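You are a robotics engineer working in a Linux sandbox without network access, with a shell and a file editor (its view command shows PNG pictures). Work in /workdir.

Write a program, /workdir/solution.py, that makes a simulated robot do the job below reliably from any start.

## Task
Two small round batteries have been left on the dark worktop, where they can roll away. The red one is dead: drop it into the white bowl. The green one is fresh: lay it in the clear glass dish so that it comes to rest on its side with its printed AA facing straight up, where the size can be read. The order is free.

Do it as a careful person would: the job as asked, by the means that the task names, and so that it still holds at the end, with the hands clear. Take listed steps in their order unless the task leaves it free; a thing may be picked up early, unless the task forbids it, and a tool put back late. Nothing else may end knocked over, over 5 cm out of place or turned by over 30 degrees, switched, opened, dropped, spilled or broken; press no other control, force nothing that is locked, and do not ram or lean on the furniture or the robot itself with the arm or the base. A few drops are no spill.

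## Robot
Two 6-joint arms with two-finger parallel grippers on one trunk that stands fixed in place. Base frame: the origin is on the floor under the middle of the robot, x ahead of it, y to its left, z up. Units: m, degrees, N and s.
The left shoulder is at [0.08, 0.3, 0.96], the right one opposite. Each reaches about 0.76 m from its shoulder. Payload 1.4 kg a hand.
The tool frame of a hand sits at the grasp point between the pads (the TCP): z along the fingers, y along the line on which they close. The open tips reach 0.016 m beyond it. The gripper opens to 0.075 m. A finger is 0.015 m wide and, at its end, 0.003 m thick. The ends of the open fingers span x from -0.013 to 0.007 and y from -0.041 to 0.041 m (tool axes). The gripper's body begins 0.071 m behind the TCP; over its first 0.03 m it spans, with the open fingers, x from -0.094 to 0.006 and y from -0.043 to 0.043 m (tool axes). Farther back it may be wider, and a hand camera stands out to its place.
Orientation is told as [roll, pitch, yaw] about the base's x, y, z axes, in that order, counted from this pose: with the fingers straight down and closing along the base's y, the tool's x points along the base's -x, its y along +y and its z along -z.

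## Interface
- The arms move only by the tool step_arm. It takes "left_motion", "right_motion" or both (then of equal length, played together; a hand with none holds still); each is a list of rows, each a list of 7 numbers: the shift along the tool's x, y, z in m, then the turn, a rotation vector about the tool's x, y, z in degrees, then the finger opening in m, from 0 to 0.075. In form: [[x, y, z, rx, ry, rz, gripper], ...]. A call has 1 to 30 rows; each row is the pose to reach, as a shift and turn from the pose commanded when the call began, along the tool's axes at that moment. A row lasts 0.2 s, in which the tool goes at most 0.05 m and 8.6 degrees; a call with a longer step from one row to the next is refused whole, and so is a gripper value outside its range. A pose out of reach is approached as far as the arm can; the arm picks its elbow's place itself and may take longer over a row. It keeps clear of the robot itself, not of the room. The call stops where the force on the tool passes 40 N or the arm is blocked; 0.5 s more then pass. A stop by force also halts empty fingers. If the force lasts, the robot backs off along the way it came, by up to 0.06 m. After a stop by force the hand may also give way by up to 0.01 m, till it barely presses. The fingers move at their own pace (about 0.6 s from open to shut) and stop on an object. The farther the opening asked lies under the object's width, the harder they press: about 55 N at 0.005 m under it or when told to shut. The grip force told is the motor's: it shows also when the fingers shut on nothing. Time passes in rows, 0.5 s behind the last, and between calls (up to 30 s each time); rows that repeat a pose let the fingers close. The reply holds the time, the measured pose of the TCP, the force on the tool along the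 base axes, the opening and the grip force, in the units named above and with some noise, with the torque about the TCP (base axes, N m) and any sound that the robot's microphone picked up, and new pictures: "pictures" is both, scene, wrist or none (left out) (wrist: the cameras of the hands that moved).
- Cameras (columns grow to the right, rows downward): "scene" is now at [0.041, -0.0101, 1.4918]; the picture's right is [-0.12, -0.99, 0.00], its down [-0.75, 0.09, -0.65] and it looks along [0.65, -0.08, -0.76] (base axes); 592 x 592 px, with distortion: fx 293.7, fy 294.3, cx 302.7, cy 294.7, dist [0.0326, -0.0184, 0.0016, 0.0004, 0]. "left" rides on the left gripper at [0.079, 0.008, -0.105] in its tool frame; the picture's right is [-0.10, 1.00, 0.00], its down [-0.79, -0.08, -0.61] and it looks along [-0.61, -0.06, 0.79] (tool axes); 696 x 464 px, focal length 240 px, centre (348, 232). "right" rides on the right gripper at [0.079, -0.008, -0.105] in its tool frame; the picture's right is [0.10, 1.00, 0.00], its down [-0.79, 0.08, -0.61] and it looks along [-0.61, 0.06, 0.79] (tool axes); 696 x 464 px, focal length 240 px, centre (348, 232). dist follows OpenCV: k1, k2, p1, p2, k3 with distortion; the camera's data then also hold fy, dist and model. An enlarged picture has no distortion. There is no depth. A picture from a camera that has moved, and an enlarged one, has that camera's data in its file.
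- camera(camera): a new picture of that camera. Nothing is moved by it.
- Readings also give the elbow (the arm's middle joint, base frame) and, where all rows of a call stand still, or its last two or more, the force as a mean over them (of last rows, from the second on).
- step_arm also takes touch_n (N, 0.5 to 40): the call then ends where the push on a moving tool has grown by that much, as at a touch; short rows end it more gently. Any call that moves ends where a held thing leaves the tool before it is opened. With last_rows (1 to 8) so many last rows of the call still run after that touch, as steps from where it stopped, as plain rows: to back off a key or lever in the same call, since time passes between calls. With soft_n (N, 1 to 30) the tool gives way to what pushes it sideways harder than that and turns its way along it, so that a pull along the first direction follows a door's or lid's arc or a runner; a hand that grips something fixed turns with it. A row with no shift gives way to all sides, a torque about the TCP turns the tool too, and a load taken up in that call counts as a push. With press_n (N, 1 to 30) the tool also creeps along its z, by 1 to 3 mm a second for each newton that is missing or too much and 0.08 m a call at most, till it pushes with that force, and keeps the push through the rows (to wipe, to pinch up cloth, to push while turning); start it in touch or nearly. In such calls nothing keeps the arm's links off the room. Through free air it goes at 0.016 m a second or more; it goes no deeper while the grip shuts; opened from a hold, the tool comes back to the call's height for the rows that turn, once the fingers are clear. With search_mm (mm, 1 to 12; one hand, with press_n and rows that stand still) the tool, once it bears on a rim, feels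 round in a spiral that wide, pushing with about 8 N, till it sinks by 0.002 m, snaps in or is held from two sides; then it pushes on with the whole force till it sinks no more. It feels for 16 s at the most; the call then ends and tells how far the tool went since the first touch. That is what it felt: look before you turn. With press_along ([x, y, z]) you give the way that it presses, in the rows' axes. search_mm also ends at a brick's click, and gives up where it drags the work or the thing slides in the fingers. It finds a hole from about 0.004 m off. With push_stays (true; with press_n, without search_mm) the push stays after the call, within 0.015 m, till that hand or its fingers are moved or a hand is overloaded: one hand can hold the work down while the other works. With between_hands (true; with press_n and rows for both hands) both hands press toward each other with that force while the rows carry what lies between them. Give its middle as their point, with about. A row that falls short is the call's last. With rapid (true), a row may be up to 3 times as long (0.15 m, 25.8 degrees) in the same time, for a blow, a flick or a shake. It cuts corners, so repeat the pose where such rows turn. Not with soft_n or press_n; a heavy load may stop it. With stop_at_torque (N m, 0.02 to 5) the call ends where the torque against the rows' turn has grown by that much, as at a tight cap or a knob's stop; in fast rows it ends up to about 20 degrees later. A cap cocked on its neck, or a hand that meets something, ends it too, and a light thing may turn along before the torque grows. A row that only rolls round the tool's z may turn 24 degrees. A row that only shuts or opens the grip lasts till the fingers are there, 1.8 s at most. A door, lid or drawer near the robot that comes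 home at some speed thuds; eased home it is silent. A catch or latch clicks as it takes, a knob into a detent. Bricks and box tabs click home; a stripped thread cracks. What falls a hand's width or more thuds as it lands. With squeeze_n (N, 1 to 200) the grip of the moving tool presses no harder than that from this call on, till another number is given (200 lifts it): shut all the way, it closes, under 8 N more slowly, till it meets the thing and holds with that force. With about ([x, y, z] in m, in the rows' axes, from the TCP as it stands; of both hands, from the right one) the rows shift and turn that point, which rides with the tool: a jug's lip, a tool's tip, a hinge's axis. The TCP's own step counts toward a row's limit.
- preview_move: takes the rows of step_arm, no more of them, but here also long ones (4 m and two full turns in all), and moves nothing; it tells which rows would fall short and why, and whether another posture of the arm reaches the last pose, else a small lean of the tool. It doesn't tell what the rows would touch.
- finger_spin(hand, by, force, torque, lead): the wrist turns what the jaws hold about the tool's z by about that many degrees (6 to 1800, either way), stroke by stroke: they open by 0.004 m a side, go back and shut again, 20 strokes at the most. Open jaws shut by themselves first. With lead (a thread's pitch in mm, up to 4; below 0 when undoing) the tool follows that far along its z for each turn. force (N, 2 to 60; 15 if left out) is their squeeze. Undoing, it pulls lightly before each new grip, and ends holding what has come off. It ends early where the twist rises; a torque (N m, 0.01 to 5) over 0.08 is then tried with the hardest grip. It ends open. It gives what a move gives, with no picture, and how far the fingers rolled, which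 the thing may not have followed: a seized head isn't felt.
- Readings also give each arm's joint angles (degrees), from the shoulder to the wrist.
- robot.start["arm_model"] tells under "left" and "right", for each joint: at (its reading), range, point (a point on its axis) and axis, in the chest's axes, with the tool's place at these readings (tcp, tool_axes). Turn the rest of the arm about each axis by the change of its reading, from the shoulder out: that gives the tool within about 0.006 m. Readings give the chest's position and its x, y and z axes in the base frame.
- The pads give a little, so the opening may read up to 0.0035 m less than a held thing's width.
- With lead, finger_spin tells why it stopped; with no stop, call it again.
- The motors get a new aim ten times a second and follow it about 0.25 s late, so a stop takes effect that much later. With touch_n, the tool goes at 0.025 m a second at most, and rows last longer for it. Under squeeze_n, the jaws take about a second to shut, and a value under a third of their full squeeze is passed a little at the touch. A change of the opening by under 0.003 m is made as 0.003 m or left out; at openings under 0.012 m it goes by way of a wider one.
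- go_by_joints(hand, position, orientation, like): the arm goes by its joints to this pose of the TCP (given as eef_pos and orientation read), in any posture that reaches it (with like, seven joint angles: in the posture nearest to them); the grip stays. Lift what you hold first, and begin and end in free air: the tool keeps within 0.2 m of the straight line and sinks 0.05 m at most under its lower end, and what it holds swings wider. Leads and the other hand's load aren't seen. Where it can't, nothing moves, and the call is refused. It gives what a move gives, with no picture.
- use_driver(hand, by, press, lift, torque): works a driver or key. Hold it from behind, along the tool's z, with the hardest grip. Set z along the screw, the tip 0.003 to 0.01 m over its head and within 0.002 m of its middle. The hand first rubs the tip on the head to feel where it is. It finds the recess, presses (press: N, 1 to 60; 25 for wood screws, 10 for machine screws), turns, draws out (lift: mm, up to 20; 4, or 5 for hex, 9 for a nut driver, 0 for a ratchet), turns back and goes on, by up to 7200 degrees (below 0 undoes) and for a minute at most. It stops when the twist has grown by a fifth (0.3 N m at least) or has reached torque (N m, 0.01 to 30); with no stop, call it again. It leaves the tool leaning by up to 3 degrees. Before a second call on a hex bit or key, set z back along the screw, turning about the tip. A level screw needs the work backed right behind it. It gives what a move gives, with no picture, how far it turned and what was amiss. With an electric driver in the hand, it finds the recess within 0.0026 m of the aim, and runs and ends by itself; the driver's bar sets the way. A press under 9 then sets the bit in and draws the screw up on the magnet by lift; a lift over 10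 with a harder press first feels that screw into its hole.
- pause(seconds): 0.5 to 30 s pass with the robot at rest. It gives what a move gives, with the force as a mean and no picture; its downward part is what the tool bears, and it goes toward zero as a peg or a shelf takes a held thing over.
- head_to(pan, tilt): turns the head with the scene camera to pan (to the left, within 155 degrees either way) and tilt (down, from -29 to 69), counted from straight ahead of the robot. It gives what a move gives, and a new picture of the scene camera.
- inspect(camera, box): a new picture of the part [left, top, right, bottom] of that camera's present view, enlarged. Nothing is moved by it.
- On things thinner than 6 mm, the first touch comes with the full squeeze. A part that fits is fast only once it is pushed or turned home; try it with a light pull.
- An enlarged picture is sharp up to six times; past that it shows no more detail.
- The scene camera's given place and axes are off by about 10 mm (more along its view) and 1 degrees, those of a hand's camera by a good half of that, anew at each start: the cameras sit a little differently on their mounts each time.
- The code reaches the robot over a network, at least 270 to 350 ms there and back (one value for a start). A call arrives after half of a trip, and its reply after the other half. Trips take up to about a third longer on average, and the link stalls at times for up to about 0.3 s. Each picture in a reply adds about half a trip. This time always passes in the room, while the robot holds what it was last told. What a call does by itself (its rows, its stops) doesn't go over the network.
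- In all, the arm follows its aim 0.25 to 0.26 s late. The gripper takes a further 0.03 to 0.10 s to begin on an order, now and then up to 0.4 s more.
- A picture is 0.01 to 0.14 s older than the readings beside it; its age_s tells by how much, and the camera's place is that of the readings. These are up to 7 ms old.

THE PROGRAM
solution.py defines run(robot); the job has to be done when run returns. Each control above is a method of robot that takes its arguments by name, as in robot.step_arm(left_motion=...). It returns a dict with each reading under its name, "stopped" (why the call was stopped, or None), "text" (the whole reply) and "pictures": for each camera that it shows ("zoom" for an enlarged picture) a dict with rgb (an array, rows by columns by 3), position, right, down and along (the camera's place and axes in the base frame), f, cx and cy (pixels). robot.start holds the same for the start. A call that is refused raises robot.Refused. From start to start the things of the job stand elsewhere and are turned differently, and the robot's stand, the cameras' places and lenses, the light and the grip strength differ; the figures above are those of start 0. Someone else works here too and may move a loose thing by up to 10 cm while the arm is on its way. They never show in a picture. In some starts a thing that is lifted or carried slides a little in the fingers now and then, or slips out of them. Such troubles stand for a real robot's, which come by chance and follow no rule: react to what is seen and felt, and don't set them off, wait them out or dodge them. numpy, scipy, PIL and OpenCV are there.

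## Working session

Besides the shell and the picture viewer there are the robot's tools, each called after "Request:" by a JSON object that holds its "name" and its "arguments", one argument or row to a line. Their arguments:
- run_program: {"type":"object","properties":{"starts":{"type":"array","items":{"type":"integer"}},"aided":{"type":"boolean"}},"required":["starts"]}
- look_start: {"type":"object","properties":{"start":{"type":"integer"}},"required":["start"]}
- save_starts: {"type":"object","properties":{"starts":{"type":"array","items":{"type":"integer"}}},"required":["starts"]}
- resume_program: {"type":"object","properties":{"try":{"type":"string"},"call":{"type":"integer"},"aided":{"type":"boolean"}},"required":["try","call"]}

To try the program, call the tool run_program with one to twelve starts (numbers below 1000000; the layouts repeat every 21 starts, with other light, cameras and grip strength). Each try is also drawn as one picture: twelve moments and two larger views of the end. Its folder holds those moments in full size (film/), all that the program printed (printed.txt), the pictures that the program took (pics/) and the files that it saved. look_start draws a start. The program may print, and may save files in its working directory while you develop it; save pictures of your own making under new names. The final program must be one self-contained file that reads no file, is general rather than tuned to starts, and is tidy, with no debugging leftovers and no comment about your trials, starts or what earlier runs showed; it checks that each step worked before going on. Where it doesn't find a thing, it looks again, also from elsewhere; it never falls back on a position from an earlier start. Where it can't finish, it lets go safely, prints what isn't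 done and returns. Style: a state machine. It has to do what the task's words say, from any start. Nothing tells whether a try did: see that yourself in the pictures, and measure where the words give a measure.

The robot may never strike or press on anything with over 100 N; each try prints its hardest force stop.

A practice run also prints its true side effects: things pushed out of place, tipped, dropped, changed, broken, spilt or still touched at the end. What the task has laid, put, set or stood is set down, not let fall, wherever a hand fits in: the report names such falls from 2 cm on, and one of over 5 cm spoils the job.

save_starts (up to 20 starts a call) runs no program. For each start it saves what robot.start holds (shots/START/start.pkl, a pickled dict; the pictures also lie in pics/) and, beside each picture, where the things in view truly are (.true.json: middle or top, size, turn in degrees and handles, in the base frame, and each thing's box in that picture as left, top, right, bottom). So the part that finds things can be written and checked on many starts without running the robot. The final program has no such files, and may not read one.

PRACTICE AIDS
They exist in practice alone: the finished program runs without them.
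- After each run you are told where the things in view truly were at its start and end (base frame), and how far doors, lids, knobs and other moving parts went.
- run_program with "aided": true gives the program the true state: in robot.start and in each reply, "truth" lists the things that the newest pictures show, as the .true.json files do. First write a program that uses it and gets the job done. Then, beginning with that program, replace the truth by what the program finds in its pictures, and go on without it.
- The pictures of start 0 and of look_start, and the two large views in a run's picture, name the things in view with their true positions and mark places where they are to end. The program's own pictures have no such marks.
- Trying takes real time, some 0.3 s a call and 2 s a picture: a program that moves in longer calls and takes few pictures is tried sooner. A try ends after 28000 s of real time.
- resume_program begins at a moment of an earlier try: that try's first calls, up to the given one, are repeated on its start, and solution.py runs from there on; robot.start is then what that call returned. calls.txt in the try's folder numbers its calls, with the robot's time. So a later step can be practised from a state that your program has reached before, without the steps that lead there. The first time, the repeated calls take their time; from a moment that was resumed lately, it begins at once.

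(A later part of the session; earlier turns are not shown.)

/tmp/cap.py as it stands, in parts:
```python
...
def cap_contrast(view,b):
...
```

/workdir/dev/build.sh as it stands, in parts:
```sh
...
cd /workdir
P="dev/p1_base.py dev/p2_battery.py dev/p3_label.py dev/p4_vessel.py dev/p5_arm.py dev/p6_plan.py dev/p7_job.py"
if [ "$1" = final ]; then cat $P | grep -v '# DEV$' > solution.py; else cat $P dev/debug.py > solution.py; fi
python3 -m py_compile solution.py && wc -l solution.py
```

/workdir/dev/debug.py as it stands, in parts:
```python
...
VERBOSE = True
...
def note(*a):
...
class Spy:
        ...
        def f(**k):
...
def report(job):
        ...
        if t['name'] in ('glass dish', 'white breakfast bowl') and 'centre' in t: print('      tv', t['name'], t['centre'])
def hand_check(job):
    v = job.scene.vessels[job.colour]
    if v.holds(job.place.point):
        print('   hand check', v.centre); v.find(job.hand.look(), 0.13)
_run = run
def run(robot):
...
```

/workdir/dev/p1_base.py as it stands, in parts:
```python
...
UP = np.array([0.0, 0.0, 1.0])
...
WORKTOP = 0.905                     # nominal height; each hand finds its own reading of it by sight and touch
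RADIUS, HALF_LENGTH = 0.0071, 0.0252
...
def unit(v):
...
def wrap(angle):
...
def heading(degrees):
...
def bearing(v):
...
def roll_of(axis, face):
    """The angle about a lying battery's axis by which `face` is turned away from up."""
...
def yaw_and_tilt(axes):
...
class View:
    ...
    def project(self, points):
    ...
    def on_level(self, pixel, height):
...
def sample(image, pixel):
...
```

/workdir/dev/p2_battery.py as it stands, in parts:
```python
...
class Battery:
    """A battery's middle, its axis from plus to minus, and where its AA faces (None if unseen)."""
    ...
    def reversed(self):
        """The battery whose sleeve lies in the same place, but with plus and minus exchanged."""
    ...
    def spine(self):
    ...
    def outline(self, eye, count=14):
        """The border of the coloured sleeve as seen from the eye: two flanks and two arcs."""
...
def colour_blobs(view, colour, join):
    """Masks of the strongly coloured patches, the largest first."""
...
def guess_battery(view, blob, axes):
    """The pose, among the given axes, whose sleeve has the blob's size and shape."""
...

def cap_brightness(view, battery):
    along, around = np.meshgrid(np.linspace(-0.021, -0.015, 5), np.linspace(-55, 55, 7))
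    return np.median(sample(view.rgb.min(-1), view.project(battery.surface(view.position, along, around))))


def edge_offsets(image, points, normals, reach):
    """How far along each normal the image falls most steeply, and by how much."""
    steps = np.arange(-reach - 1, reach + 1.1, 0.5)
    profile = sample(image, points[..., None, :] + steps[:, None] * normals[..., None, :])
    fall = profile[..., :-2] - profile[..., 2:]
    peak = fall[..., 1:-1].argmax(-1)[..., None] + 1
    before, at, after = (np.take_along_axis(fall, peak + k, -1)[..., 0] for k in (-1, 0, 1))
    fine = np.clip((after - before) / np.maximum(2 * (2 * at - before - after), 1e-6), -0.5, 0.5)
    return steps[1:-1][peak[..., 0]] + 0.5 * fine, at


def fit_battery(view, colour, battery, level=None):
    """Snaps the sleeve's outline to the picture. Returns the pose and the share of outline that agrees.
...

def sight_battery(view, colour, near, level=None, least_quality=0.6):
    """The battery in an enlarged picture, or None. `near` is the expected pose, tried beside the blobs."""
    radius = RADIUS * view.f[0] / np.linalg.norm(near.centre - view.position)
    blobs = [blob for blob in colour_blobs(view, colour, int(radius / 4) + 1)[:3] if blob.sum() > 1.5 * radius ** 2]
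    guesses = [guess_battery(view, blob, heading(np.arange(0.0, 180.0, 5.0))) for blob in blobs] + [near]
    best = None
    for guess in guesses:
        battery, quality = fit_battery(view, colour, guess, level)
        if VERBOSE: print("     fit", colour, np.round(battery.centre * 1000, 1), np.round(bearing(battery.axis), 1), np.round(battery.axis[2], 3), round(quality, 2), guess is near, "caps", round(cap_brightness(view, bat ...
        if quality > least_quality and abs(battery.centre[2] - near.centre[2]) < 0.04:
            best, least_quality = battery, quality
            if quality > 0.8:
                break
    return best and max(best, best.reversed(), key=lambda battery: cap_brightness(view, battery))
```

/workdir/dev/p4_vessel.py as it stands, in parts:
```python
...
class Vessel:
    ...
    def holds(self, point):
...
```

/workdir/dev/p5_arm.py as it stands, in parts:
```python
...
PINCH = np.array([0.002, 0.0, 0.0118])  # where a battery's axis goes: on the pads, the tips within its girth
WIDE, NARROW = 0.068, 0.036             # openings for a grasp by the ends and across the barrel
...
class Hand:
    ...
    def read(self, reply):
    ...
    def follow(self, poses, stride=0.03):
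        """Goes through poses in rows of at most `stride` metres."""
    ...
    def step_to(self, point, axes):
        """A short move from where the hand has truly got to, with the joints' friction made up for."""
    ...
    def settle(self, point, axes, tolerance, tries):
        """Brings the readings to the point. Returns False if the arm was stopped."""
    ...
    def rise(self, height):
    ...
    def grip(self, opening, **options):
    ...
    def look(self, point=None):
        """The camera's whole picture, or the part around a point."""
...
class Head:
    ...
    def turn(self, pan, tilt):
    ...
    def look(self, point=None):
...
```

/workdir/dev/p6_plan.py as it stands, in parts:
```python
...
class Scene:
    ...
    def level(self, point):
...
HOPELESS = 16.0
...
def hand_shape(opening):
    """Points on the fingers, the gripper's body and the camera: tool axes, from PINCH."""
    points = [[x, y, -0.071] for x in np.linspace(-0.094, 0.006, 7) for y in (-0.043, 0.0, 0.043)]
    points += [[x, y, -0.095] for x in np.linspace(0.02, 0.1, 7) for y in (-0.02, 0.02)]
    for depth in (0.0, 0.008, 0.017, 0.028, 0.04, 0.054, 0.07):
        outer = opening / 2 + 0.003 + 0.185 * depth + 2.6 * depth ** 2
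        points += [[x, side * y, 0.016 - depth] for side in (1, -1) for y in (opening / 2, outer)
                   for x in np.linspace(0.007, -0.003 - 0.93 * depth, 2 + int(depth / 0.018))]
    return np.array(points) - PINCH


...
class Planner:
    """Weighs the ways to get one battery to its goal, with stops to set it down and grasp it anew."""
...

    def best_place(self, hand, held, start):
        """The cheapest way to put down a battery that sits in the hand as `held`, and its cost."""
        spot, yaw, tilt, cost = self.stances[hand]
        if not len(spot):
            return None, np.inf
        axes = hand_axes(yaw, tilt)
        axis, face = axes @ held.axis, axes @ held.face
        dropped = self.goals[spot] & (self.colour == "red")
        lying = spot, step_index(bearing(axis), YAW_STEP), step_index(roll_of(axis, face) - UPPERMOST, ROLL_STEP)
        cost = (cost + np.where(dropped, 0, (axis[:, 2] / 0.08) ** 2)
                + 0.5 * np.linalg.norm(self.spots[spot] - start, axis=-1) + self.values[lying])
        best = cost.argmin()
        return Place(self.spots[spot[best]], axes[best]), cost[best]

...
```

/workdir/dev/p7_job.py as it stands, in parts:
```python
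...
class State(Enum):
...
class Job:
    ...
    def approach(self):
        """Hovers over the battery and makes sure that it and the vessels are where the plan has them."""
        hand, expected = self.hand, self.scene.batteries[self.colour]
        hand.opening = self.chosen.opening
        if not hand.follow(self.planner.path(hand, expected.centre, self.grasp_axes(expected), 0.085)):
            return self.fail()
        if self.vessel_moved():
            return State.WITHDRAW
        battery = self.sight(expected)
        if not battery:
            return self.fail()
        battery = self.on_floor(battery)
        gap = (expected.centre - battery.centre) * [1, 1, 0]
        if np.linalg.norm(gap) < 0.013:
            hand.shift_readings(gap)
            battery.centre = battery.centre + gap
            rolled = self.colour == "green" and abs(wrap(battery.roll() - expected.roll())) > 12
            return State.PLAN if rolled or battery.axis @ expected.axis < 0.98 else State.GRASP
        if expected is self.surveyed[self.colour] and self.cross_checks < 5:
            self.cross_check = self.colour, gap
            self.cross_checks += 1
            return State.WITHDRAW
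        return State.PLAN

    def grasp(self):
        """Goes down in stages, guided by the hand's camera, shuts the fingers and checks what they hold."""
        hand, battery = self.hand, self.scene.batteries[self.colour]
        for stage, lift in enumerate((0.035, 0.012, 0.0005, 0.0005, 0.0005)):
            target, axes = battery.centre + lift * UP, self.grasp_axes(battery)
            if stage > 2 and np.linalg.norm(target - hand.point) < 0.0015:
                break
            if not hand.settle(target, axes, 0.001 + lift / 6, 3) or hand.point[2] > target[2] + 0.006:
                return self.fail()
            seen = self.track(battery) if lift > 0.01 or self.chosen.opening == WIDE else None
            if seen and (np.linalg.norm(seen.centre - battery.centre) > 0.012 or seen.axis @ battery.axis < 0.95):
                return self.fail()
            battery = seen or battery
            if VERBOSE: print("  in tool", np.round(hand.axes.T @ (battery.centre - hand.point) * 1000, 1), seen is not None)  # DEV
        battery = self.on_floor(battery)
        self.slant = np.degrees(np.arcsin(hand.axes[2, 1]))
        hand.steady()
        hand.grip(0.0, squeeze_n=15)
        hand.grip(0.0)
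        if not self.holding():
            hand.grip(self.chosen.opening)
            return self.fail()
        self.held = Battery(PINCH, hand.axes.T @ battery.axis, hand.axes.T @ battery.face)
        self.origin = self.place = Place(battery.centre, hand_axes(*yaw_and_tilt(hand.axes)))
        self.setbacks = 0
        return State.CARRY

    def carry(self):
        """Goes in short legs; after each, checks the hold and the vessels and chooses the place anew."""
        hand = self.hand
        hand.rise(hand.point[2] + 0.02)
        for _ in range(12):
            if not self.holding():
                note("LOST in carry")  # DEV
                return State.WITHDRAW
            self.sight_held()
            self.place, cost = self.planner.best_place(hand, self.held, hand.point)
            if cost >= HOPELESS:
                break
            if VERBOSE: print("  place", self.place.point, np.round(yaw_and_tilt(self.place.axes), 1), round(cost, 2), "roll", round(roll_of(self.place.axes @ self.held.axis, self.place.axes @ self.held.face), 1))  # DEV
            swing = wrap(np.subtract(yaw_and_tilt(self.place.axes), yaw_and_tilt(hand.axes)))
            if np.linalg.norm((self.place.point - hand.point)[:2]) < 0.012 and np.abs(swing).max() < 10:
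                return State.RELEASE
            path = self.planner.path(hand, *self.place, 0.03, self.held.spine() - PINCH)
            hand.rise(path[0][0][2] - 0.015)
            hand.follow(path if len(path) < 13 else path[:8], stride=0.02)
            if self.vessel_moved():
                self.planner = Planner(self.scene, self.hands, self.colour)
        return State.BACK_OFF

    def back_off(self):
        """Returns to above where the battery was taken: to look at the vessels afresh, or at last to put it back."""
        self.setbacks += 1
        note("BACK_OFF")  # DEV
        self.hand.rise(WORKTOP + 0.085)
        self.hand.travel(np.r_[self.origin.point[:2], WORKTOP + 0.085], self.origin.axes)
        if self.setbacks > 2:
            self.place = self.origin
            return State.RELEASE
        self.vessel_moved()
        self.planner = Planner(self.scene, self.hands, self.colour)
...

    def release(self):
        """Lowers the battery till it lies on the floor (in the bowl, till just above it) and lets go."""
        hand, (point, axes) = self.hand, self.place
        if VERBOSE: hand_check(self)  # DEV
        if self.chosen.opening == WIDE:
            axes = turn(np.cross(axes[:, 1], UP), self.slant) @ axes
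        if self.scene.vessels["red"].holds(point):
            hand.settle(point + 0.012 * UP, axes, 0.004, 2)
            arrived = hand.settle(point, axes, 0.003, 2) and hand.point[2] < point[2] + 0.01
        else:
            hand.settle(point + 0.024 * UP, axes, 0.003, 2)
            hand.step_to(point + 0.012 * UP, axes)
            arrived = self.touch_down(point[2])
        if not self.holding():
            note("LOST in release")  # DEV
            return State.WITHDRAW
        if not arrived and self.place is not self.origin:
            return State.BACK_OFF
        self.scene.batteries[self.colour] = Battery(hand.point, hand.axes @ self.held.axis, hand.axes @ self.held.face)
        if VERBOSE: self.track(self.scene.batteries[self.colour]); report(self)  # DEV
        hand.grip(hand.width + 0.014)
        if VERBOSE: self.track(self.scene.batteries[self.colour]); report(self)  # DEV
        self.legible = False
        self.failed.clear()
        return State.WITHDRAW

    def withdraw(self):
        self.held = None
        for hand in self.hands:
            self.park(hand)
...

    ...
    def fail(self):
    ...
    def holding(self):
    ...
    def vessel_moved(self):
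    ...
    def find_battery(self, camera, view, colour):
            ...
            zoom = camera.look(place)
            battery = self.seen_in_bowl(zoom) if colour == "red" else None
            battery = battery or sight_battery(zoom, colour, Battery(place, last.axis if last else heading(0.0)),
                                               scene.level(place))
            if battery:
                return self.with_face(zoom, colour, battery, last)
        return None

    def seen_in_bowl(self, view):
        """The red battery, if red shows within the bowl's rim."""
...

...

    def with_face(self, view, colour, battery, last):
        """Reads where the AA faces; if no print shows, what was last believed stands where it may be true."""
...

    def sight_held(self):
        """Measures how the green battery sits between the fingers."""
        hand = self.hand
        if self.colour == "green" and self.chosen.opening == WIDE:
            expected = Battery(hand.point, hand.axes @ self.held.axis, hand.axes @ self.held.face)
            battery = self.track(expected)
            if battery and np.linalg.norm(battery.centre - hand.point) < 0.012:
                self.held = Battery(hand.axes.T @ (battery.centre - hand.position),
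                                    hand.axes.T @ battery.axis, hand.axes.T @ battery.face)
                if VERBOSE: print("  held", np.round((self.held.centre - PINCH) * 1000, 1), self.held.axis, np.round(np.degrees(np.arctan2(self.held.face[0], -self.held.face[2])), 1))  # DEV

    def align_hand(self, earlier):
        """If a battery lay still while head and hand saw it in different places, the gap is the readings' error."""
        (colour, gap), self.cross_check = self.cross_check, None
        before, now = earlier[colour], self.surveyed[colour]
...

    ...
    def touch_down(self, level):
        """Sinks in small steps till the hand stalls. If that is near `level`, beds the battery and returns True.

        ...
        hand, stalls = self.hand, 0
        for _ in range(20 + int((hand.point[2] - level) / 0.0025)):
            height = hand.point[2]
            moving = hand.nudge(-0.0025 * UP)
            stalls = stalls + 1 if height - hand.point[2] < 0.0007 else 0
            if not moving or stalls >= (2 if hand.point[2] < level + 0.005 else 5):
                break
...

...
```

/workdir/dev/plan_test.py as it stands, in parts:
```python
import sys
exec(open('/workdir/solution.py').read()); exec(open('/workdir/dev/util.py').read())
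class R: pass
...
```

View /workdir/pics/a.png

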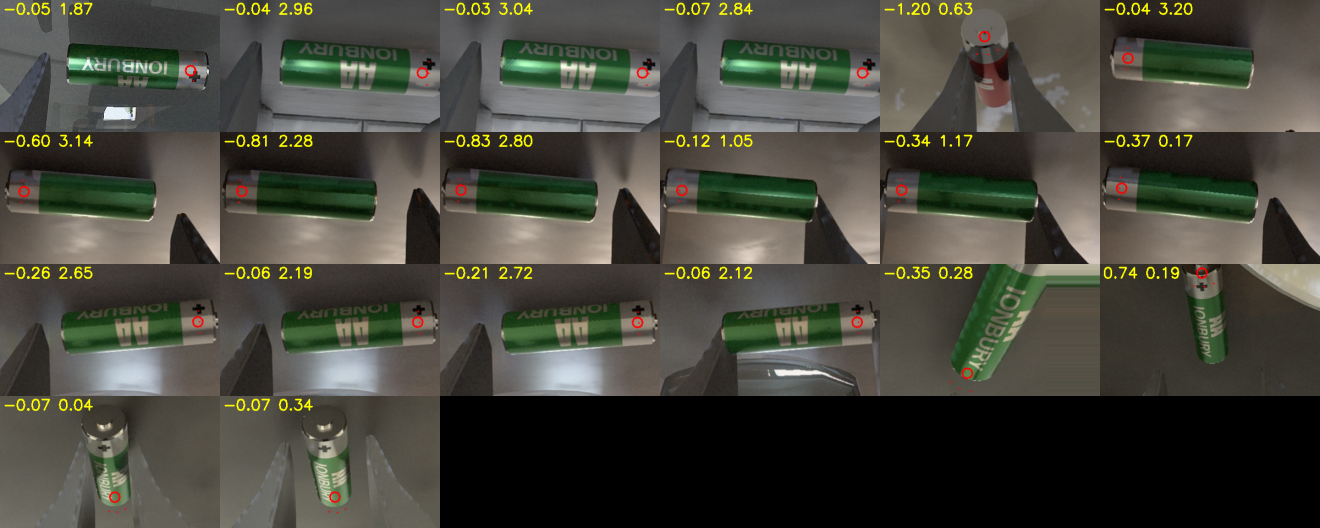

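```bash
cd /workdir; cat > dev/ed.py <<'E'
def sub(path, old, new):
    path='/workdir/dev/'+path; s=open(path).read(); assert s.count(old)==1,(path,old,s.count(old)); open(path,'w').write(s.replace(old,new))
def between(path,a,b,new):
    path='/workdir/dev/'+path; s=open(path).read(); i=s.index(a); j=s.index(b,i) if b else len(s); open(path,'w').write(s[:i]+new+s[j:])
E
python3 - <<'E'
import sys; sys.path.insert(0,'/workdir/dev'); from ed import *
B,A,P,J='p2_battery.py','p5_arm.py','p6_plan.py','p7_job.py'
between(B,'def cap_brightness','def edge_offsets','''def cap_contrast(view, battery):
    """How strongly stripes along the barrel show where the metal cap of the plus end should be."""
    across = RADIUS * unit(np.cross(battery.axis, view.position - battery.centre))
    points = (battery.centre + np.linspace(-0.0225, -0.016, 9)[:, None, None] * battery.axis
              + np.linspace(-1.5, 1.5, 13)[:, None] * across)
    profile = np.median(np.sqrt(sample(view.rgb.mean(-1), view.project(points)) + 5), 0)
    return np.log(np.abs(np.diff(profile, 2)).sum() + 0.01)


''')
between(B,'def sight_battery',None,'''def sight_battery(view, colour, near, level=None, trust=0.25):
    """The battery that best fits an enlarged picture, and the quality of the fit.

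    `near` is the expected pose, tried beside the blobs; `trust` is its say in which end is which.
    """
    radius = RADIUS * view.f[0] / np.linalg.norm(near.centre - view.position)
    blobs = [blob for blob in colour_blobs(view, colour, int(radius / 4) + 1)[:3] if blob.sum() > 1.5 * radius ** 2]
    guesses = [guess_battery(view, blob, heading(np.arange(0.0, 180.0, 5.0))) for blob in blobs] + [near]
    best, best_quality = near, 0.0
    for guess in guesses:
        battery, quality = fit_battery(view, colour, guess, level)
        if VERBOSE: print("     fit", colour, np.round(battery.centre * 1000, 1), np.round(bearing(battery.axis), 1), np.round(battery.axis[2], 3), round(quality, 2), guess is near, "caps", round(cap_contrast(view, battery) - cap_contrast(view, battery.reversed()), 2))  # DEV
        if quality > best_quality and abs(battery.centre[2] - near.centre[2]) < 0.04:
            best, best_quality = battery, quality
        if best_quality > 0.8:
            break
    return max(best, best.reversed(), key=lambda b: cap_contrast(view, b) + trust * b.axis @ near.axis), best_quality
''')
sub(P,'''    points += [[x, y, -0.095] for x in np.linspace(0.02, 0.1, 7) for y in (-0.02, 0.02)]
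''','''    points += [[x, y, -0.1] for x in np.linspace(0.02, 0.07, 5) for y in (-0.015, 0.015)]
    points += [[0.088 + 0.025 * x, y, -0.117 + 0.025 * z]
               for x, z, _ in heading(np.arange(-45.0, 136.0, 45.0)) for y in (-0.026, 0.0, 0.026)]
''')
sub(P,'''    def best_place(self, hand, held, start):
        """The cheapest way to put down a battery that sits in the hand as `held`, and its cost."""
''','''    def best_place(self, hand, held, start, haste=0.5):
        """The cheapest way to put down a battery that sits in the hand as `held`, and its cost.

        `haste` is the cost of each metre that it is carried from `start`.
        """
''')
sub(P,"+ 0.5 * np.linalg.norm(self.spots[spot] - start, axis=-1)","+ haste * np.linalg.norm((self.spots[spot] - start)[:, :2], axis=-1)")
sub(J,'''            battery = self.seen_in_bowl(zoom) if colour == "red" else None
            battery = battery or sight_battery(zoom, colour, Battery(place, last.axis if last else heading(0.0)),
                                               scene.level(place))
            if battery:
                return self.with_face(zoom, colour, battery, last)
''','''            if colour == "red" and self.red_in_bowl(zoom):
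                centre = scene.vessels["red"].centre
                return Battery(np.r_[centre, scene.level(centre)], heading(0.0), UP)
            near = Battery(place, last.axis if last else heading(0.0))
            battery, quality = sight_battery(zoom, colour, near, scene.level(place))
            if quality > 0.6:
                return self.with_face(zoom, colour, battery, last)
''')
between(J,'    def seen_in_bowl','    def with_face','''    def red_in_bowl(self, view):
        bowl = self.scene.vessels["red"]
        for blob in colour_blobs(view, "red", 3)[:3] if bowl.centre is not None else ():
            at_rim = view.on_level(np.argwhere(blob).mean(0)[::-1], WORKTOP + bowl.height)
            area = blob.sum() * (np.linalg.norm(at_rim - view.position) / view.f[0]) ** 2
            if area > 3e-5 and np.linalg.norm(at_rim[:2] - bowl.centre) < bowl.radius + 0.002:
                return True
        return False

    def sight(self, expected, least_quality, trust):
        """The battery as the hand's camera sees it (None if the fit is poorer than asked), and that quality."""
        view = self.hand.look(expected.centre)
        battery, quality = sight_battery(view, self.colour, expected, trust=trust)
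        return self.with_face(view, self.colour, battery, expected) if quality > least_quality else None, quality

    def track(self, expected):
        """A sighting from close by, where the ends are known and glass or fingers may spoil the outline."""
        return self.sight(expected, 0.7, 10.0)

''')
sub(J,"        battery = self.sight(expected)\n","        battery, _ = self.sight(expected, 0.6, 0.25)\n")
sub(J,"self.cross_checks < 5","self.cross_checks < 12")
sub(J,'''            seen = self.track(battery) if lift > 0.01 or self.chosen.opening == WIDE else None
            if seen and (np.linalg.norm(seen.centre - battery.centre) > 0.012 or seen.axis @ battery.axis < 0.95):
                return self.fail()
''','''            seen, quality = self.track(battery)
            shifted = seen and (np.linalg.norm(seen.centre - battery.centre) > 0.012 or seen.axis @ battery.axis < 0.95)
            if shifted or (lift > 0.01 and quality < 0.3):
                return self.fail()
''')
between(J,'    def sight_held','    def align_hand','''    def sight_held(self):
        """Measures how the battery sits between the fingers."""
        hand = self.hand
        battery, _ = self.track(self.carried())
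        if battery and np.linalg.norm(battery.centre - hand.point) < 0.025:
            self.held = Battery(hand.axes.T @ (battery.centre - hand.position),
                                hand.axes.T @ battery.axis, hand.axes.T @ battery.face)
            if VERBOSE: print("  held", np.round((self.held.centre - PINCH) * 1000, 1), self.held.axis, np.round(np.degrees(np.arctan2(self.held.face[0], -self.held.face[2])), 1))  # DEV

    def carried(self):
        hand = self.hand
        return Battery(hand.position + hand.axes @ self.held.centre, hand.axes @ self.held.axis, hand.axes @ self.held.face)

''')
sub(J,'''        self.held = Battery(PINCH, hand.axes.T @ battery.axis, hand.axes.T @ battery.face)
''','''        self.held = Battery(PINCH, hand.axes.T @ battery.axis, hand.axes.T @ battery.face)
''')
between(J,'    def carry(self)','    def back_off','''    def carry(self):
        """Goes in short legs; after each, checks the hold and the vessels and chooses the place anew.

        A battery that has slid to the fingertips is put down as soon as can be, to be taken afresh.
        """
        hand = self.hand
        hand.rise(hand.point[2] + 0.015)
        for leg in range(12):
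            if not self.holding():
                note("LOST in carry")  # DEV
                return State.WITHDRAW
            self.sight_held()
            loose = self.held.centre[2] - PINCH[2] > 0.005
            if loose: note("loose", np.round((self.held.centre - PINCH) * 1000, 1))  # DEV
            if loose and leg == 0:
                self.place = self.origin
                return State.RELEASE
            self.place, cost = self.planner.best_place(hand, self.held, hand.point, 20.0 if loose else 0.5)
            if cost >= HOPELESS:
                break
            if VERBOSE: print("  place", self.place.point, np.round(yaw_and_tilt(self.place.axes), 1), round(cost, 2), "roll", round(roll_of(self.place.axes @ self.held.axis, self.place.axes @ self.held.face), 1))  # DEV
            swing = wrap(np.subtract(yaw_and_tilt(self.place.axes), yaw_and_tilt(hand.axes)))
            if np.linalg.norm((self.place.point - hand.point)[:2]) < 0.012 and np.abs(swing).max() < 10:
                return State.RELEASE
            path = self.planner.path(hand, *self.place, 0.03, self.held.spine() - PINCH)
            hand.rise(path[0][0][2] - 0.015)
            hand.follow(path if len(path) < 13 else path[:8], stride=0.02)
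            if self.vessel_moved():
                self.planner = Planner(self.scene, self.hands, self.colour)
        return State.BACK_OFF

''')
between(J,'    def release(self)','    def withdraw','''    def release(self):
        """Lowers the battery till it lies on the floor (in the bowl, till just above it) and lets go."""
        hand, (point, axes) = self.hand, self.place
        if self.chosen.opening == WIDE:
            axes = turn(np.cross(axes[:, 1], UP), self.slant) @ axes
        point = point + max(0.0, self.held.centre[2] - PINCH[2] - 0.002) * UP
        if hand.point[2] > point[2] + 0.03:
            hand.step_to(point + 0.024 * UP, axes)
        if self.scene.vessels["red"].holds(point):
            arrived = hand.settle(point, axes, 0.004, 3) and hand.point[2] < point[2] + 0.01
        else:
            hand.step_to(point + 0.012 * UP, axes)
            arrived = self.touch_down(point[2])
        if not self.holding():
            note("LOST in release")  # DEV
            return State.WITHDRAW
        if not arrived and self.place is not self.origin:
            return State.BACK_OFF
        self.scene.batteries[self.colour] = self.carried()
        if VERBOSE and self.colour == "green": self.track(self.carried()); report(self)  # DEV
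        hand.grip(hand.width + 0.014)
        if VERBOSE and self.colour == "green": self.track(self.carried()); report(self)  # DEV
        self.failed.clear()
        return State.WITHDRAW

''')
sub(J,'''        self.held = None
        for hand''','''        self.held, self.legible = None, False
        for hand''')
sub(J,'''        for _ in range(20 + int((hand.point[2] - level) / 0.0025)):
            height = hand.point[2]
''','''        for _ in range(20 + int((hand.point[2] - level) / 0.0025)):
            if not self.holding():
                return False
            height = hand.point[2]
''')
between('debug.py','def hand_check','_run = run','')
E
dev/build.sh dev; python3 dev/plan_test.py
```

```text
1320 solution.py
0 42 0.6s r:lE 15(0.0)>15*r43(0.4) | g:rE 44(0.2)>10*r10(1.0)
1 44 0.5s r:lA 44(0.2)>15*r43(0.5) | g:rE 41(0.2)>3*r4(0.3)
2 17 0.2s r:lE 15(0.0)>39*r20(0.8) | g:rE 18(0.1)>31*r30(1.8) | g:rE 10(0.0)>36*r4(0.2)
3 34 0.4s r:lA 31(8.8)>15*r43(0.4) | g:lE 8(0.0)>18[0.46 0.08]r33(1.5) | g:rE 36(0.1)>10*r4(0.1)
4 30 0.3s r:lA 15(0.0)>33*r43(0.4) | g:rA 28(0.0)>28[ 0.58 -0.24]r43(3.7) | g:rE 44(0.2)>-8*r4(0.9)
5 62 0.8s r:lE 15(0.0)>15*r43(0.4) | g:lE 21(0.0)>33[0.42 0.  ]r30(1.5) | g:lE 10(0.0)>36*r4(0.3)
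6 49 0.7s r:rA 44(0.6)>44[ 0.42 -0.08]r43(2.2) | r:lE 26(0.1)>15*r45(0.5) | g:rE 15(0.0)>28[ 0.42 -0.08]r30(1.4) | g:rE 5(0.0)>31*r4(0.3)
7 21 0.2s r:lA 23(2.0)>15*r43(0.4) | g:rE 41(0.2)>3*r4(0.3)
8 56 0.8s r:lA 18(0.0)>15*r43(0.4) | g:rE 36(2.2)>44[ 0.42 -0.04]r35(2.0) | g:rE 8(0.0)>33*r4(0.3)
9 27 0.3s r:rE 36(0.1)>26[ 0.54 -0.08]r53(1.8) | r:lE 41(0.2)>15*r81(0.5) | g:rE 41(0.2)>3*r4(0.3)
10 56 0.8s r:lA 15(0.0)>15*r43(0.4) | g:rE 41(0.2)>3*r4(0.3)
11 64 0.9s r:lA 18(0.0)>15*r43(0.4) | g:rE 44(0.2)>26[0.42 0.04]r61(2.3) | g:lE -13(0.4)>36*r7(0.4)
12 49 0.8s r:lE 21(0.0)>15*r38(0.4) | g:lE 5(0.5)>18[0.42 0.04]r30(1.4) | g:rE 36(0.1)>10*r4(0.2)
13 66 1.1s r:lA 33(0.0)>15*r43(0.5) | g:lE 31(0.0)>18[0.5  0.08]r30(1.4) | g:rE 36(0.1)>10*r4(0.2)
14 18 0.2s r:rA 36(0.1)>36[0.54 0.  ]r43(4.4) | r:lE 33(2.2)>28*r61(0.4) | g:rE 39(0.1)>26[ 0.58 -0.12]r30(2.3) | g:rE 44(0.2)>21*r7(0.9)
15 21 0.2s r:lA 15(0.0)>18*r43(0.4) | g:rE 36(0.1)>23[ 0.54 -0.08]r30(3.3) | g:rE 44(0.2)>18[ 0.54 -0.12]r4(1.7) | g:rE 36(0.1)>36*r4(0.3)
16 48 0.7s r:lA 23(0.0)>18*r43(0.4) | g:lE 13(0.0)>26[0.46 0.04]r30(1.6) | g:rE 26(0.1)>3*r7(0.4)
17 30 0.4s r:lE 28(0.0)>15*r30(0.4) | g:rE 44(0.3)>13*r12(1.0)
18 28 0.5s r:rA 36(0.1)>36[0.46 0.08]r43(1.8) | r:lE 33(0.0)>18*r40(0.4) | g:rE 18(0.0)>31[ 0.5  -0.12]r30(1.5) | g:rE 10(0.0)>36*r4(0.3)
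19 41 0.5s r:lE 21(0.0)>15*r48(0.4) | g:lE 26(0.1)>13[0.46 0.04]r30(1.4) | g:rE 36(0.1)>10*r4(0.1)
20 34 0.4s r:lA 28(0.0)>18*r43(0.5) | g:rA 31(2.3)>31[ 0.46 -0.04]r43(3.6) | g:rE 44(0.2)>-5*r7(0.9)
```

```bash
cd /workdir; ls; ls dev; cat dev/build.sh; wc -l dev/p*.py solution.py; ls runs | tail -20
```

```text
__pycache__
dev
dev_old1
dev_old2
pics
runs
shots
solution.py
start0
bench.py
build.sh
collect.py
debug.py
ed.py
exp1.py
kin.py
lib0.py
mont.py
p1_base.py
p2_battery.py
p3_label.py
p4_vessel.py
p5_arm.py
p6_plan.py
p7_job.py
picmap.py
plan_test.py
rel.py
story.py
util.py
#!/bin/bash
# usage: build.sh dev|final
cd /workdir
P="dev/p1_base.py dev/p2_battery.py dev/p3_label.py dev/p4_vessel.py dev/p5_arm.py dev/p6_plan.py dev/p7_job.py"
if [ "$1" = final ]; then cat $P | grep -v '# DEV$' > solution.py; else cat $P dev/debug.py > solution.py; fi
python3 -m py_compile solution.py && wc -l solution.py
   116 dev/p1_base.py
   152 dev/p2_battery.py
    54 dev/p3_label.py
    88 dev/p4_vessel.py
   265 dev/p5_arm.py
   199 dev/p6_plan.py
   414 dev/p7_job.py
     7 dev/picmap.py
    36 dev/plan_test.py
  1320 solution.py
  2651 total
004_start27
004_start28
004_start29
004_start30
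004_start31
005_start22
006_start26
007_start26
008_start43
009_start22
010_start22
011_start22
012_start22
012_start28
013_start105
013_start106
013_start107
013_start108
013_start109
013_start110
```

```bash
cd /workdir; cat dev/p1_base.py dev/p2_battery.py
```

```text
"""Drops the red battery into the white bowl and lays the green one in the glass dish with its AA up.

The head camera surveys the worktop and a hand camera guides each grasp. The green battery is held by its
two ends, so that tilting the hand rolls it; where one tilt is not enough, it is set down and taken again.
"""
from collections import namedtuple
from enum import Enum, auto

import cv2
import numpy as np
from scipy import ndimage, stats
from scipy.optimize import least_squares
from scipy.spatial.transform import Rotation

UP = np.array([0.0, 0.0, 1.0])
FINGERS_DOWN = np.diag([-1.0, 1.0, -1.0])
SIDE = {"left": 1, "right": -1}

WORKTOP = 0.905                     # nominal height; each hand finds its own reading of it by sight and touch
RADIUS, HALF_LENGTH = 0.0071, 0.0252
SLEEVE = (-0.0142, 0.0243)          # coloured part, along the axis from the plus to the minus end


def unit(v):
    return v / np.linalg.norm(v, axis=-1, keepdims=True)


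def wrap(angle):
    return (angle + 180.0) % 360.0 - 180.0


def heading(degrees):
    a = np.radians(degrees)
    return np.stack([np.cos(a), np.sin(a), 0 * a], -1)


def bearing(v):
    return np.degrees(np.arctan2(v[..., 1], v[..., 0]))


def roll_of(axis, face):
    """The angle about a lying battery's axis by which `face` is turned away from up."""
    return np.degrees(np.arctan2((np.cross(UP, face) * axis).sum(-1), face[..., 2]))


def turn(axis, degrees):
    return Rotation.from_rotvec(unit(np.asarray(axis, float)) * degrees, degrees=True).as_matrix()


def turn_between(a, b):
    """The smallest rotation that takes direction a to direction b."""
    return Rotation.align_vectors([b], [a])[0].as_matrix()


def hand_axes(yaw, tilt):
    """Tool axes with a level closing line; a positive tilt lowers the hand camera."""
    yaw, tilt = np.broadcast_arrays(yaw, tilt)
    angles = np.stack([yaw, -tilt], -1).reshape(-1, 2)
    axes = Rotation.from_euler("ZY", angles, degrees=True).as_matrix() @ FINGERS_DOWN
    return axes.reshape(yaw.shape + (3, 3))


def yaw_and_tilt(axes):
    yaw = bearing(axes[:, 1]) - 90
    return yaw, np.degrees(np.arctan2(axes[:, 2] @ heading(yaw), -axes[2, 2]))


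class View:
    """A picture together with its camera."""

    def __init__(self, picture):
        self.rgb = np.asarray(picture["rgb"], np.float32)
        self.position = np.array(picture["position"], float)
        axes = np.array([picture[k] for k in ("right", "down", "along")], float)
        self.axes = Rotation.from_matrix(axes).as_matrix()
        self.f = np.array([picture["f"], picture.get("fy", picture["f"])], float)
        self.centre = np.array([picture["cx"], picture["cy"]], float) - 0.5
        self.dist = np.array(picture.get("dist", np.zeros(5)), float)
        self.size = np.array(self.rgb.shape[1::-1])

    def _distort(self, p):
        k1, k2, p1, p2, k3 = self.dist
        x, y = p[..., 0], p[..., 1]
        r2 = np.minimum(x * x + y * y, 3.0)
        gain = 1 + r2 * (k1 + r2 * (k2 + r2 * k3))
        return np.stack([x * gain + 2 * p1 * x * y + p2 * (r2 + 2 * x * x),
                         y * gain + 2 * p2 * x * y + p1 * (r2 + 2 * y * y)], -1)

    def project(self, points):
        local = (points - self.position) @ self.axes.T
        flat = local[..., :2] / np.maximum(local[..., 2:], 1e-3)
        return (self._distort(flat) if self.dist.any() else flat) * self.f + self.centre

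    def ray(self, pixel):
        seen = (np.asarray(pixel, float) - self.centre) / self.f
        flat = seen.copy()
        for _ in range(8):
            flat += seen - self._distort(flat)
        return unit(np.concatenate([flat, np.ones_like(flat[..., :1])], -1) @ self.axes)

    def on_level(self, pixel, height):
        ray = self.ray(pixel)
        return self.position + ray * (height - self.position[2]) / np.minimum(ray[..., 2:], -1e-3)

    def shows(self, pixel, margin=0):
        return ((pixel >= margin) & (pixel <= self.size - 1 - margin)).all(-1)


def zoom_box(pixel, frame, zoom):
    size = np.round(frame / zoom)
    corner = np.clip(np.round(pixel - size / 2), 0, frame - size)
    return [int(v) for v in (*corner, *(corner + size))]


def sample(image, pixel):
    return ndimage.map_coordinates(image, [pixel[..., 1], pixel[..., 0]], order=1, mode="nearest")


# ---------------------------------------------------------------- seeing a battery

class Battery:
    """A battery's middle, its axis from plus to minus, and where its AA faces (None if unseen)."""

    def __init__(self, centre, axis, face=None):
        self.centre, self.axis, self.face = centre, axis, face

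    def roll(self):
        return roll_of(self.axis, self.face)

    def reversed(self):
        """The battery whose sleeve lies in the same place, but with plus and minus exchanged."""
        return Battery(self.centre + sum(SLEEVE) * self.axis, -self.axis)

    def spine(self):
        return self.centre + np.linspace(-HALF_LENGTH, HALF_LENGTH, 11)[:, None] * self.axis

    def surface(self, eye, along, around):
        """Barrel points; `around` counts in degrees from the side that faces the eye."""
        front = eye - self.centre
        front = unit(front - self.axis * (front @ self.axis))
        along, around = np.broadcast_arrays(along, np.radians(around))
        normal = np.cos(around)[..., None] * front + np.sin(around)[..., None] * np.cross(self.axis, front)
        return self.centre + along[..., None] * self.axis + RADIUS * normal

    def outline(self, eye, count=14):
        """The border of the coloured sleeve as seen from the eye: two flanks and two arcs."""
        graze = np.degrees(np.arccos(min(0.9, RADIUS / np.linalg.norm(np.cross(eye - self.centre, self.axis)))))
        share = (np.arange(count) + 0.5) / count
        along, around = SLEEVE[0] + share * (SLEEVE[1] - SLEEVE[0]), (2 * share - 1) * graze
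        same = np.ones(count)
        return self.surface(eye, np.array([along, same * SLEEVE[1], along[::-1], same * SLEEVE[0]]),
                            np.array([-graze * same, around, graze * same, -around]))


def colourfulness(view, colour):
    red, green, blue = np.moveaxis(view.rgb, -1, 0)
    return green - np.maximum(red, blue) if colour == "green" else red - np.maximum(green, blue)


def colour_blobs(view, colour, join):
    """Masks of the strongly coloured patches, the largest first."""
    strength = cv2.GaussianBlur(colourfulness(view, colour), (0, 0), 0.6)
    share = strength / (cv2.GaussianBlur(view.rgb.max(-1), (0, 0), 0.6) + 10)
    mask = ((strength > 8) & (share > (0.13 if colour == "green" else 0.36))).astype(np.uint8)
    kernel = cv2.getStructuringElement(cv2.MORPH_ELLIPSE, (2 * join + 1,) * 2)
    count, labels, sizes, _ = cv2.connectedComponentsWithStats(cv2.morphologyEx(mask, cv2.MORPH_CLOSE, kernel))
    order = 1 + np.argsort(-sizes[1:count, cv2.CC_STAT_AREA])
    return [labels == k for k in order[:40] if sizes[k, cv2.CC_STAT_AREA] >= 5]


def moments(polygon):
    m = cv2.moments(np.asarray(polygon, np.float32).reshape(-1, 2))
    area = max(m["m00"], 1e-6)
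    spread = np.array([m["mu20"], m["mu11"], m["mu11"], m["mu02"]]) / area ** 2
    return area, np.array([m["m10"], m["m01"]]) / area, spread


def guess_battery(view, blob, axes):
    """The pose, among the given axes, whose sleeve has the blob's size and shape."""
    area, middle, spread = moments(cv2.convexHull(np.argwhere(blob)[:, ::-1].astype(np.int32)))
    ray = view.ray(middle)
    sleeve_middle = view.position + 0.2 * ray
    shapes = []
    for axis in axes:
        trial = Battery(sleeve_middle - axis * np.mean(SLEEVE), axis)
        shapes.append(moments(cv2.convexHull(
            view.project(trial.outline(view.position, 6)).reshape(-1, 2).astype(np.float32))))
    best = int(np.argmin([np.linalg.norm(shape[2] - spread) for shape in shapes]))
    distance = 0.2 * np.sqrt(shapes[best][0] / area)
    sleeve_middle = view.position + distance * ray + 0.2 * (ray - view.ray(shapes[best][1]))
    return Battery(sleeve_middle - axes[best] * np.mean(SLEEVE), axes[best])


def cap_contrast(view, battery):
    """How strongly stripes along the barrel show where the metal cap of the plus end should be."""
    across = RADIUS * unit(np.cross(battery.axis, view.position - battery.centre))
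    points = (battery.centre + np.linspace(-0.0225, -0.016, 9)[:, None, None] * battery.axis
              + np.linspace(-1.5, 1.5, 13)[:, None] * across)
    profile = np.median(np.sqrt(sample(view.rgb.mean(-1), view.project(points)) + 5), 0)
    return np.log(np.abs(np.diff(profile, 2)).sum() + 0.01)


def edge_offsets(image, points, normals, reach):
    """How far along each normal the image falls most steeply, and by how much."""
    steps = np.arange(-reach - 1, reach + 1.1, 0.5)
    profile = sample(image, points[..., None, :] + steps[:, None] * normals[..., None, :])
    fall = profile[..., :-2] - profile[..., 2:]
    peak = fall[..., 1:-1].argmax(-1)[..., None] + 1
    before, at, after = (np.take_along_axis(fall, peak + k, -1)[..., 0] for k in (-1, 0, 1))
    fine = np.clip((after - before) / np.maximum(2 * (2 * at - before - after), 1e-6), -0.5, 0.5)
    return steps[1:-1][peak[..., 0]] + 0.5 * fine, at


def fit_battery(view, colour, battery, level=None):
    """Snaps the sleeve's outline to the picture. Returns the pose and the share of outline that agrees.

    The axis is drawn towards lying level, and the middle towards the height `level` if given.
    The colour's bleeding past the true edge is fitted along with the pose.
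    """
    strength = colourfulness(view, colour)
    radius = RADIUS * view.f[0] / np.linalg.norm(battery.centre - view.position)
    image = cv2.GaussianBlur(np.sqrt(np.maximum(strength, 0) + 6), (0, 0), 0.5 + radius / 60)
    noise = 0.25 + radius / 120
    for reach in (0.5, 0.3, 0.15, 0.1):
        points = view.project(battery.outline(view.position))
        tangents = unit(np.gradient(points, axis=1))
        normals = tangents[..., ::-1] * [1, -1]
        normals *= np.sign((normals[0, 0] @ (points[0, 0] - points[2, -1])))
        offsets, falls = edge_offsets(image, points, normals, max(2.0, round(reach * radius)))
        edges = points + offsets[..., None] * normals
        weights = np.clip(falls / max(np.median(falls), 0.05), 0, 1) * view.shows(points, 2)
        start, sideways = battery, unit(np.cross(UP, battery.axis))

        def pose(x):
            return Battery(start.centre + 0.001 * x[:3], unit(start.axis + 0.02 * (x[3] * sideways + x[4] * UP)))

        def misses(x):
            return ((view.project(pose(x).outline(view.position)) - edges) * normals).sum(-1) + x[5]

        def residuals(x):
            miss = misses(x) / noise
            robust = np.sign(miss) * np.sqrt(np.log1p(miss ** 2)) * weights
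            lying = pose(x).axis[2] / (0.05 if level is None else 0.005)
            height = 0.0 if level is None else (pose(x).centre[2] - level) / 0.001
            return np.r_[robust.ravel(), lying, height, x[5] / 0.3]

        x = least_squares(residuals, np.zeros(6), method="lm", max_nfev=120).x
        battery = pose(x)
    return battery, float(np.mean((np.abs(misses(x)) < 3 * noise) & (weights > 0.3) & (falls > 0.15)))


def sight_battery(view, colour, near, level=None, trust=0.25):
    """The battery that best fits an enlarged picture, and the quality of the fit.

    `near` is the expected pose, tried beside the blobs; `trust` is its say in which end is which.
    """
    radius = RADIUS * view.f[0] / np.linalg.norm(near.centre - view.position)
    blobs = [blob for blob in colour_blobs(view, colour, int(radius / 4) + 1)[:3] if blob.sum() > 1.5 * radius ** 2]
    guesses = [guess_battery(view, blob, heading(np.arange(0.0, 180.0, 5.0))) for blob in blobs] + [near]
    best, best_quality = near, 0.0
    for guess in guesses:
        battery, quality = fit_battery(view, colour, guess, level)
        if VERBOSE: print("     fit", colour, np.round(battery.centre * 1000, 1), np.round(bearing(battery.axis), 1), np.round(battery.axis[2], 3), round(quality, 2), guess is near, "caps", round(cap_contrast(view, battery) - cap_contrast(view, battery.reversed()), 2))  # DEV
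        if quality > best_quality and abs(battery.centre[2] - near.centre[2]) < 0.04:
            best, best_quality = battery, quality
        if best_quality > 0.8:
            break
    return max(best, best.reversed(), key=lambda b: cap_contrast(view, b) + trust * b.axis @ near.axis), best_quality
```

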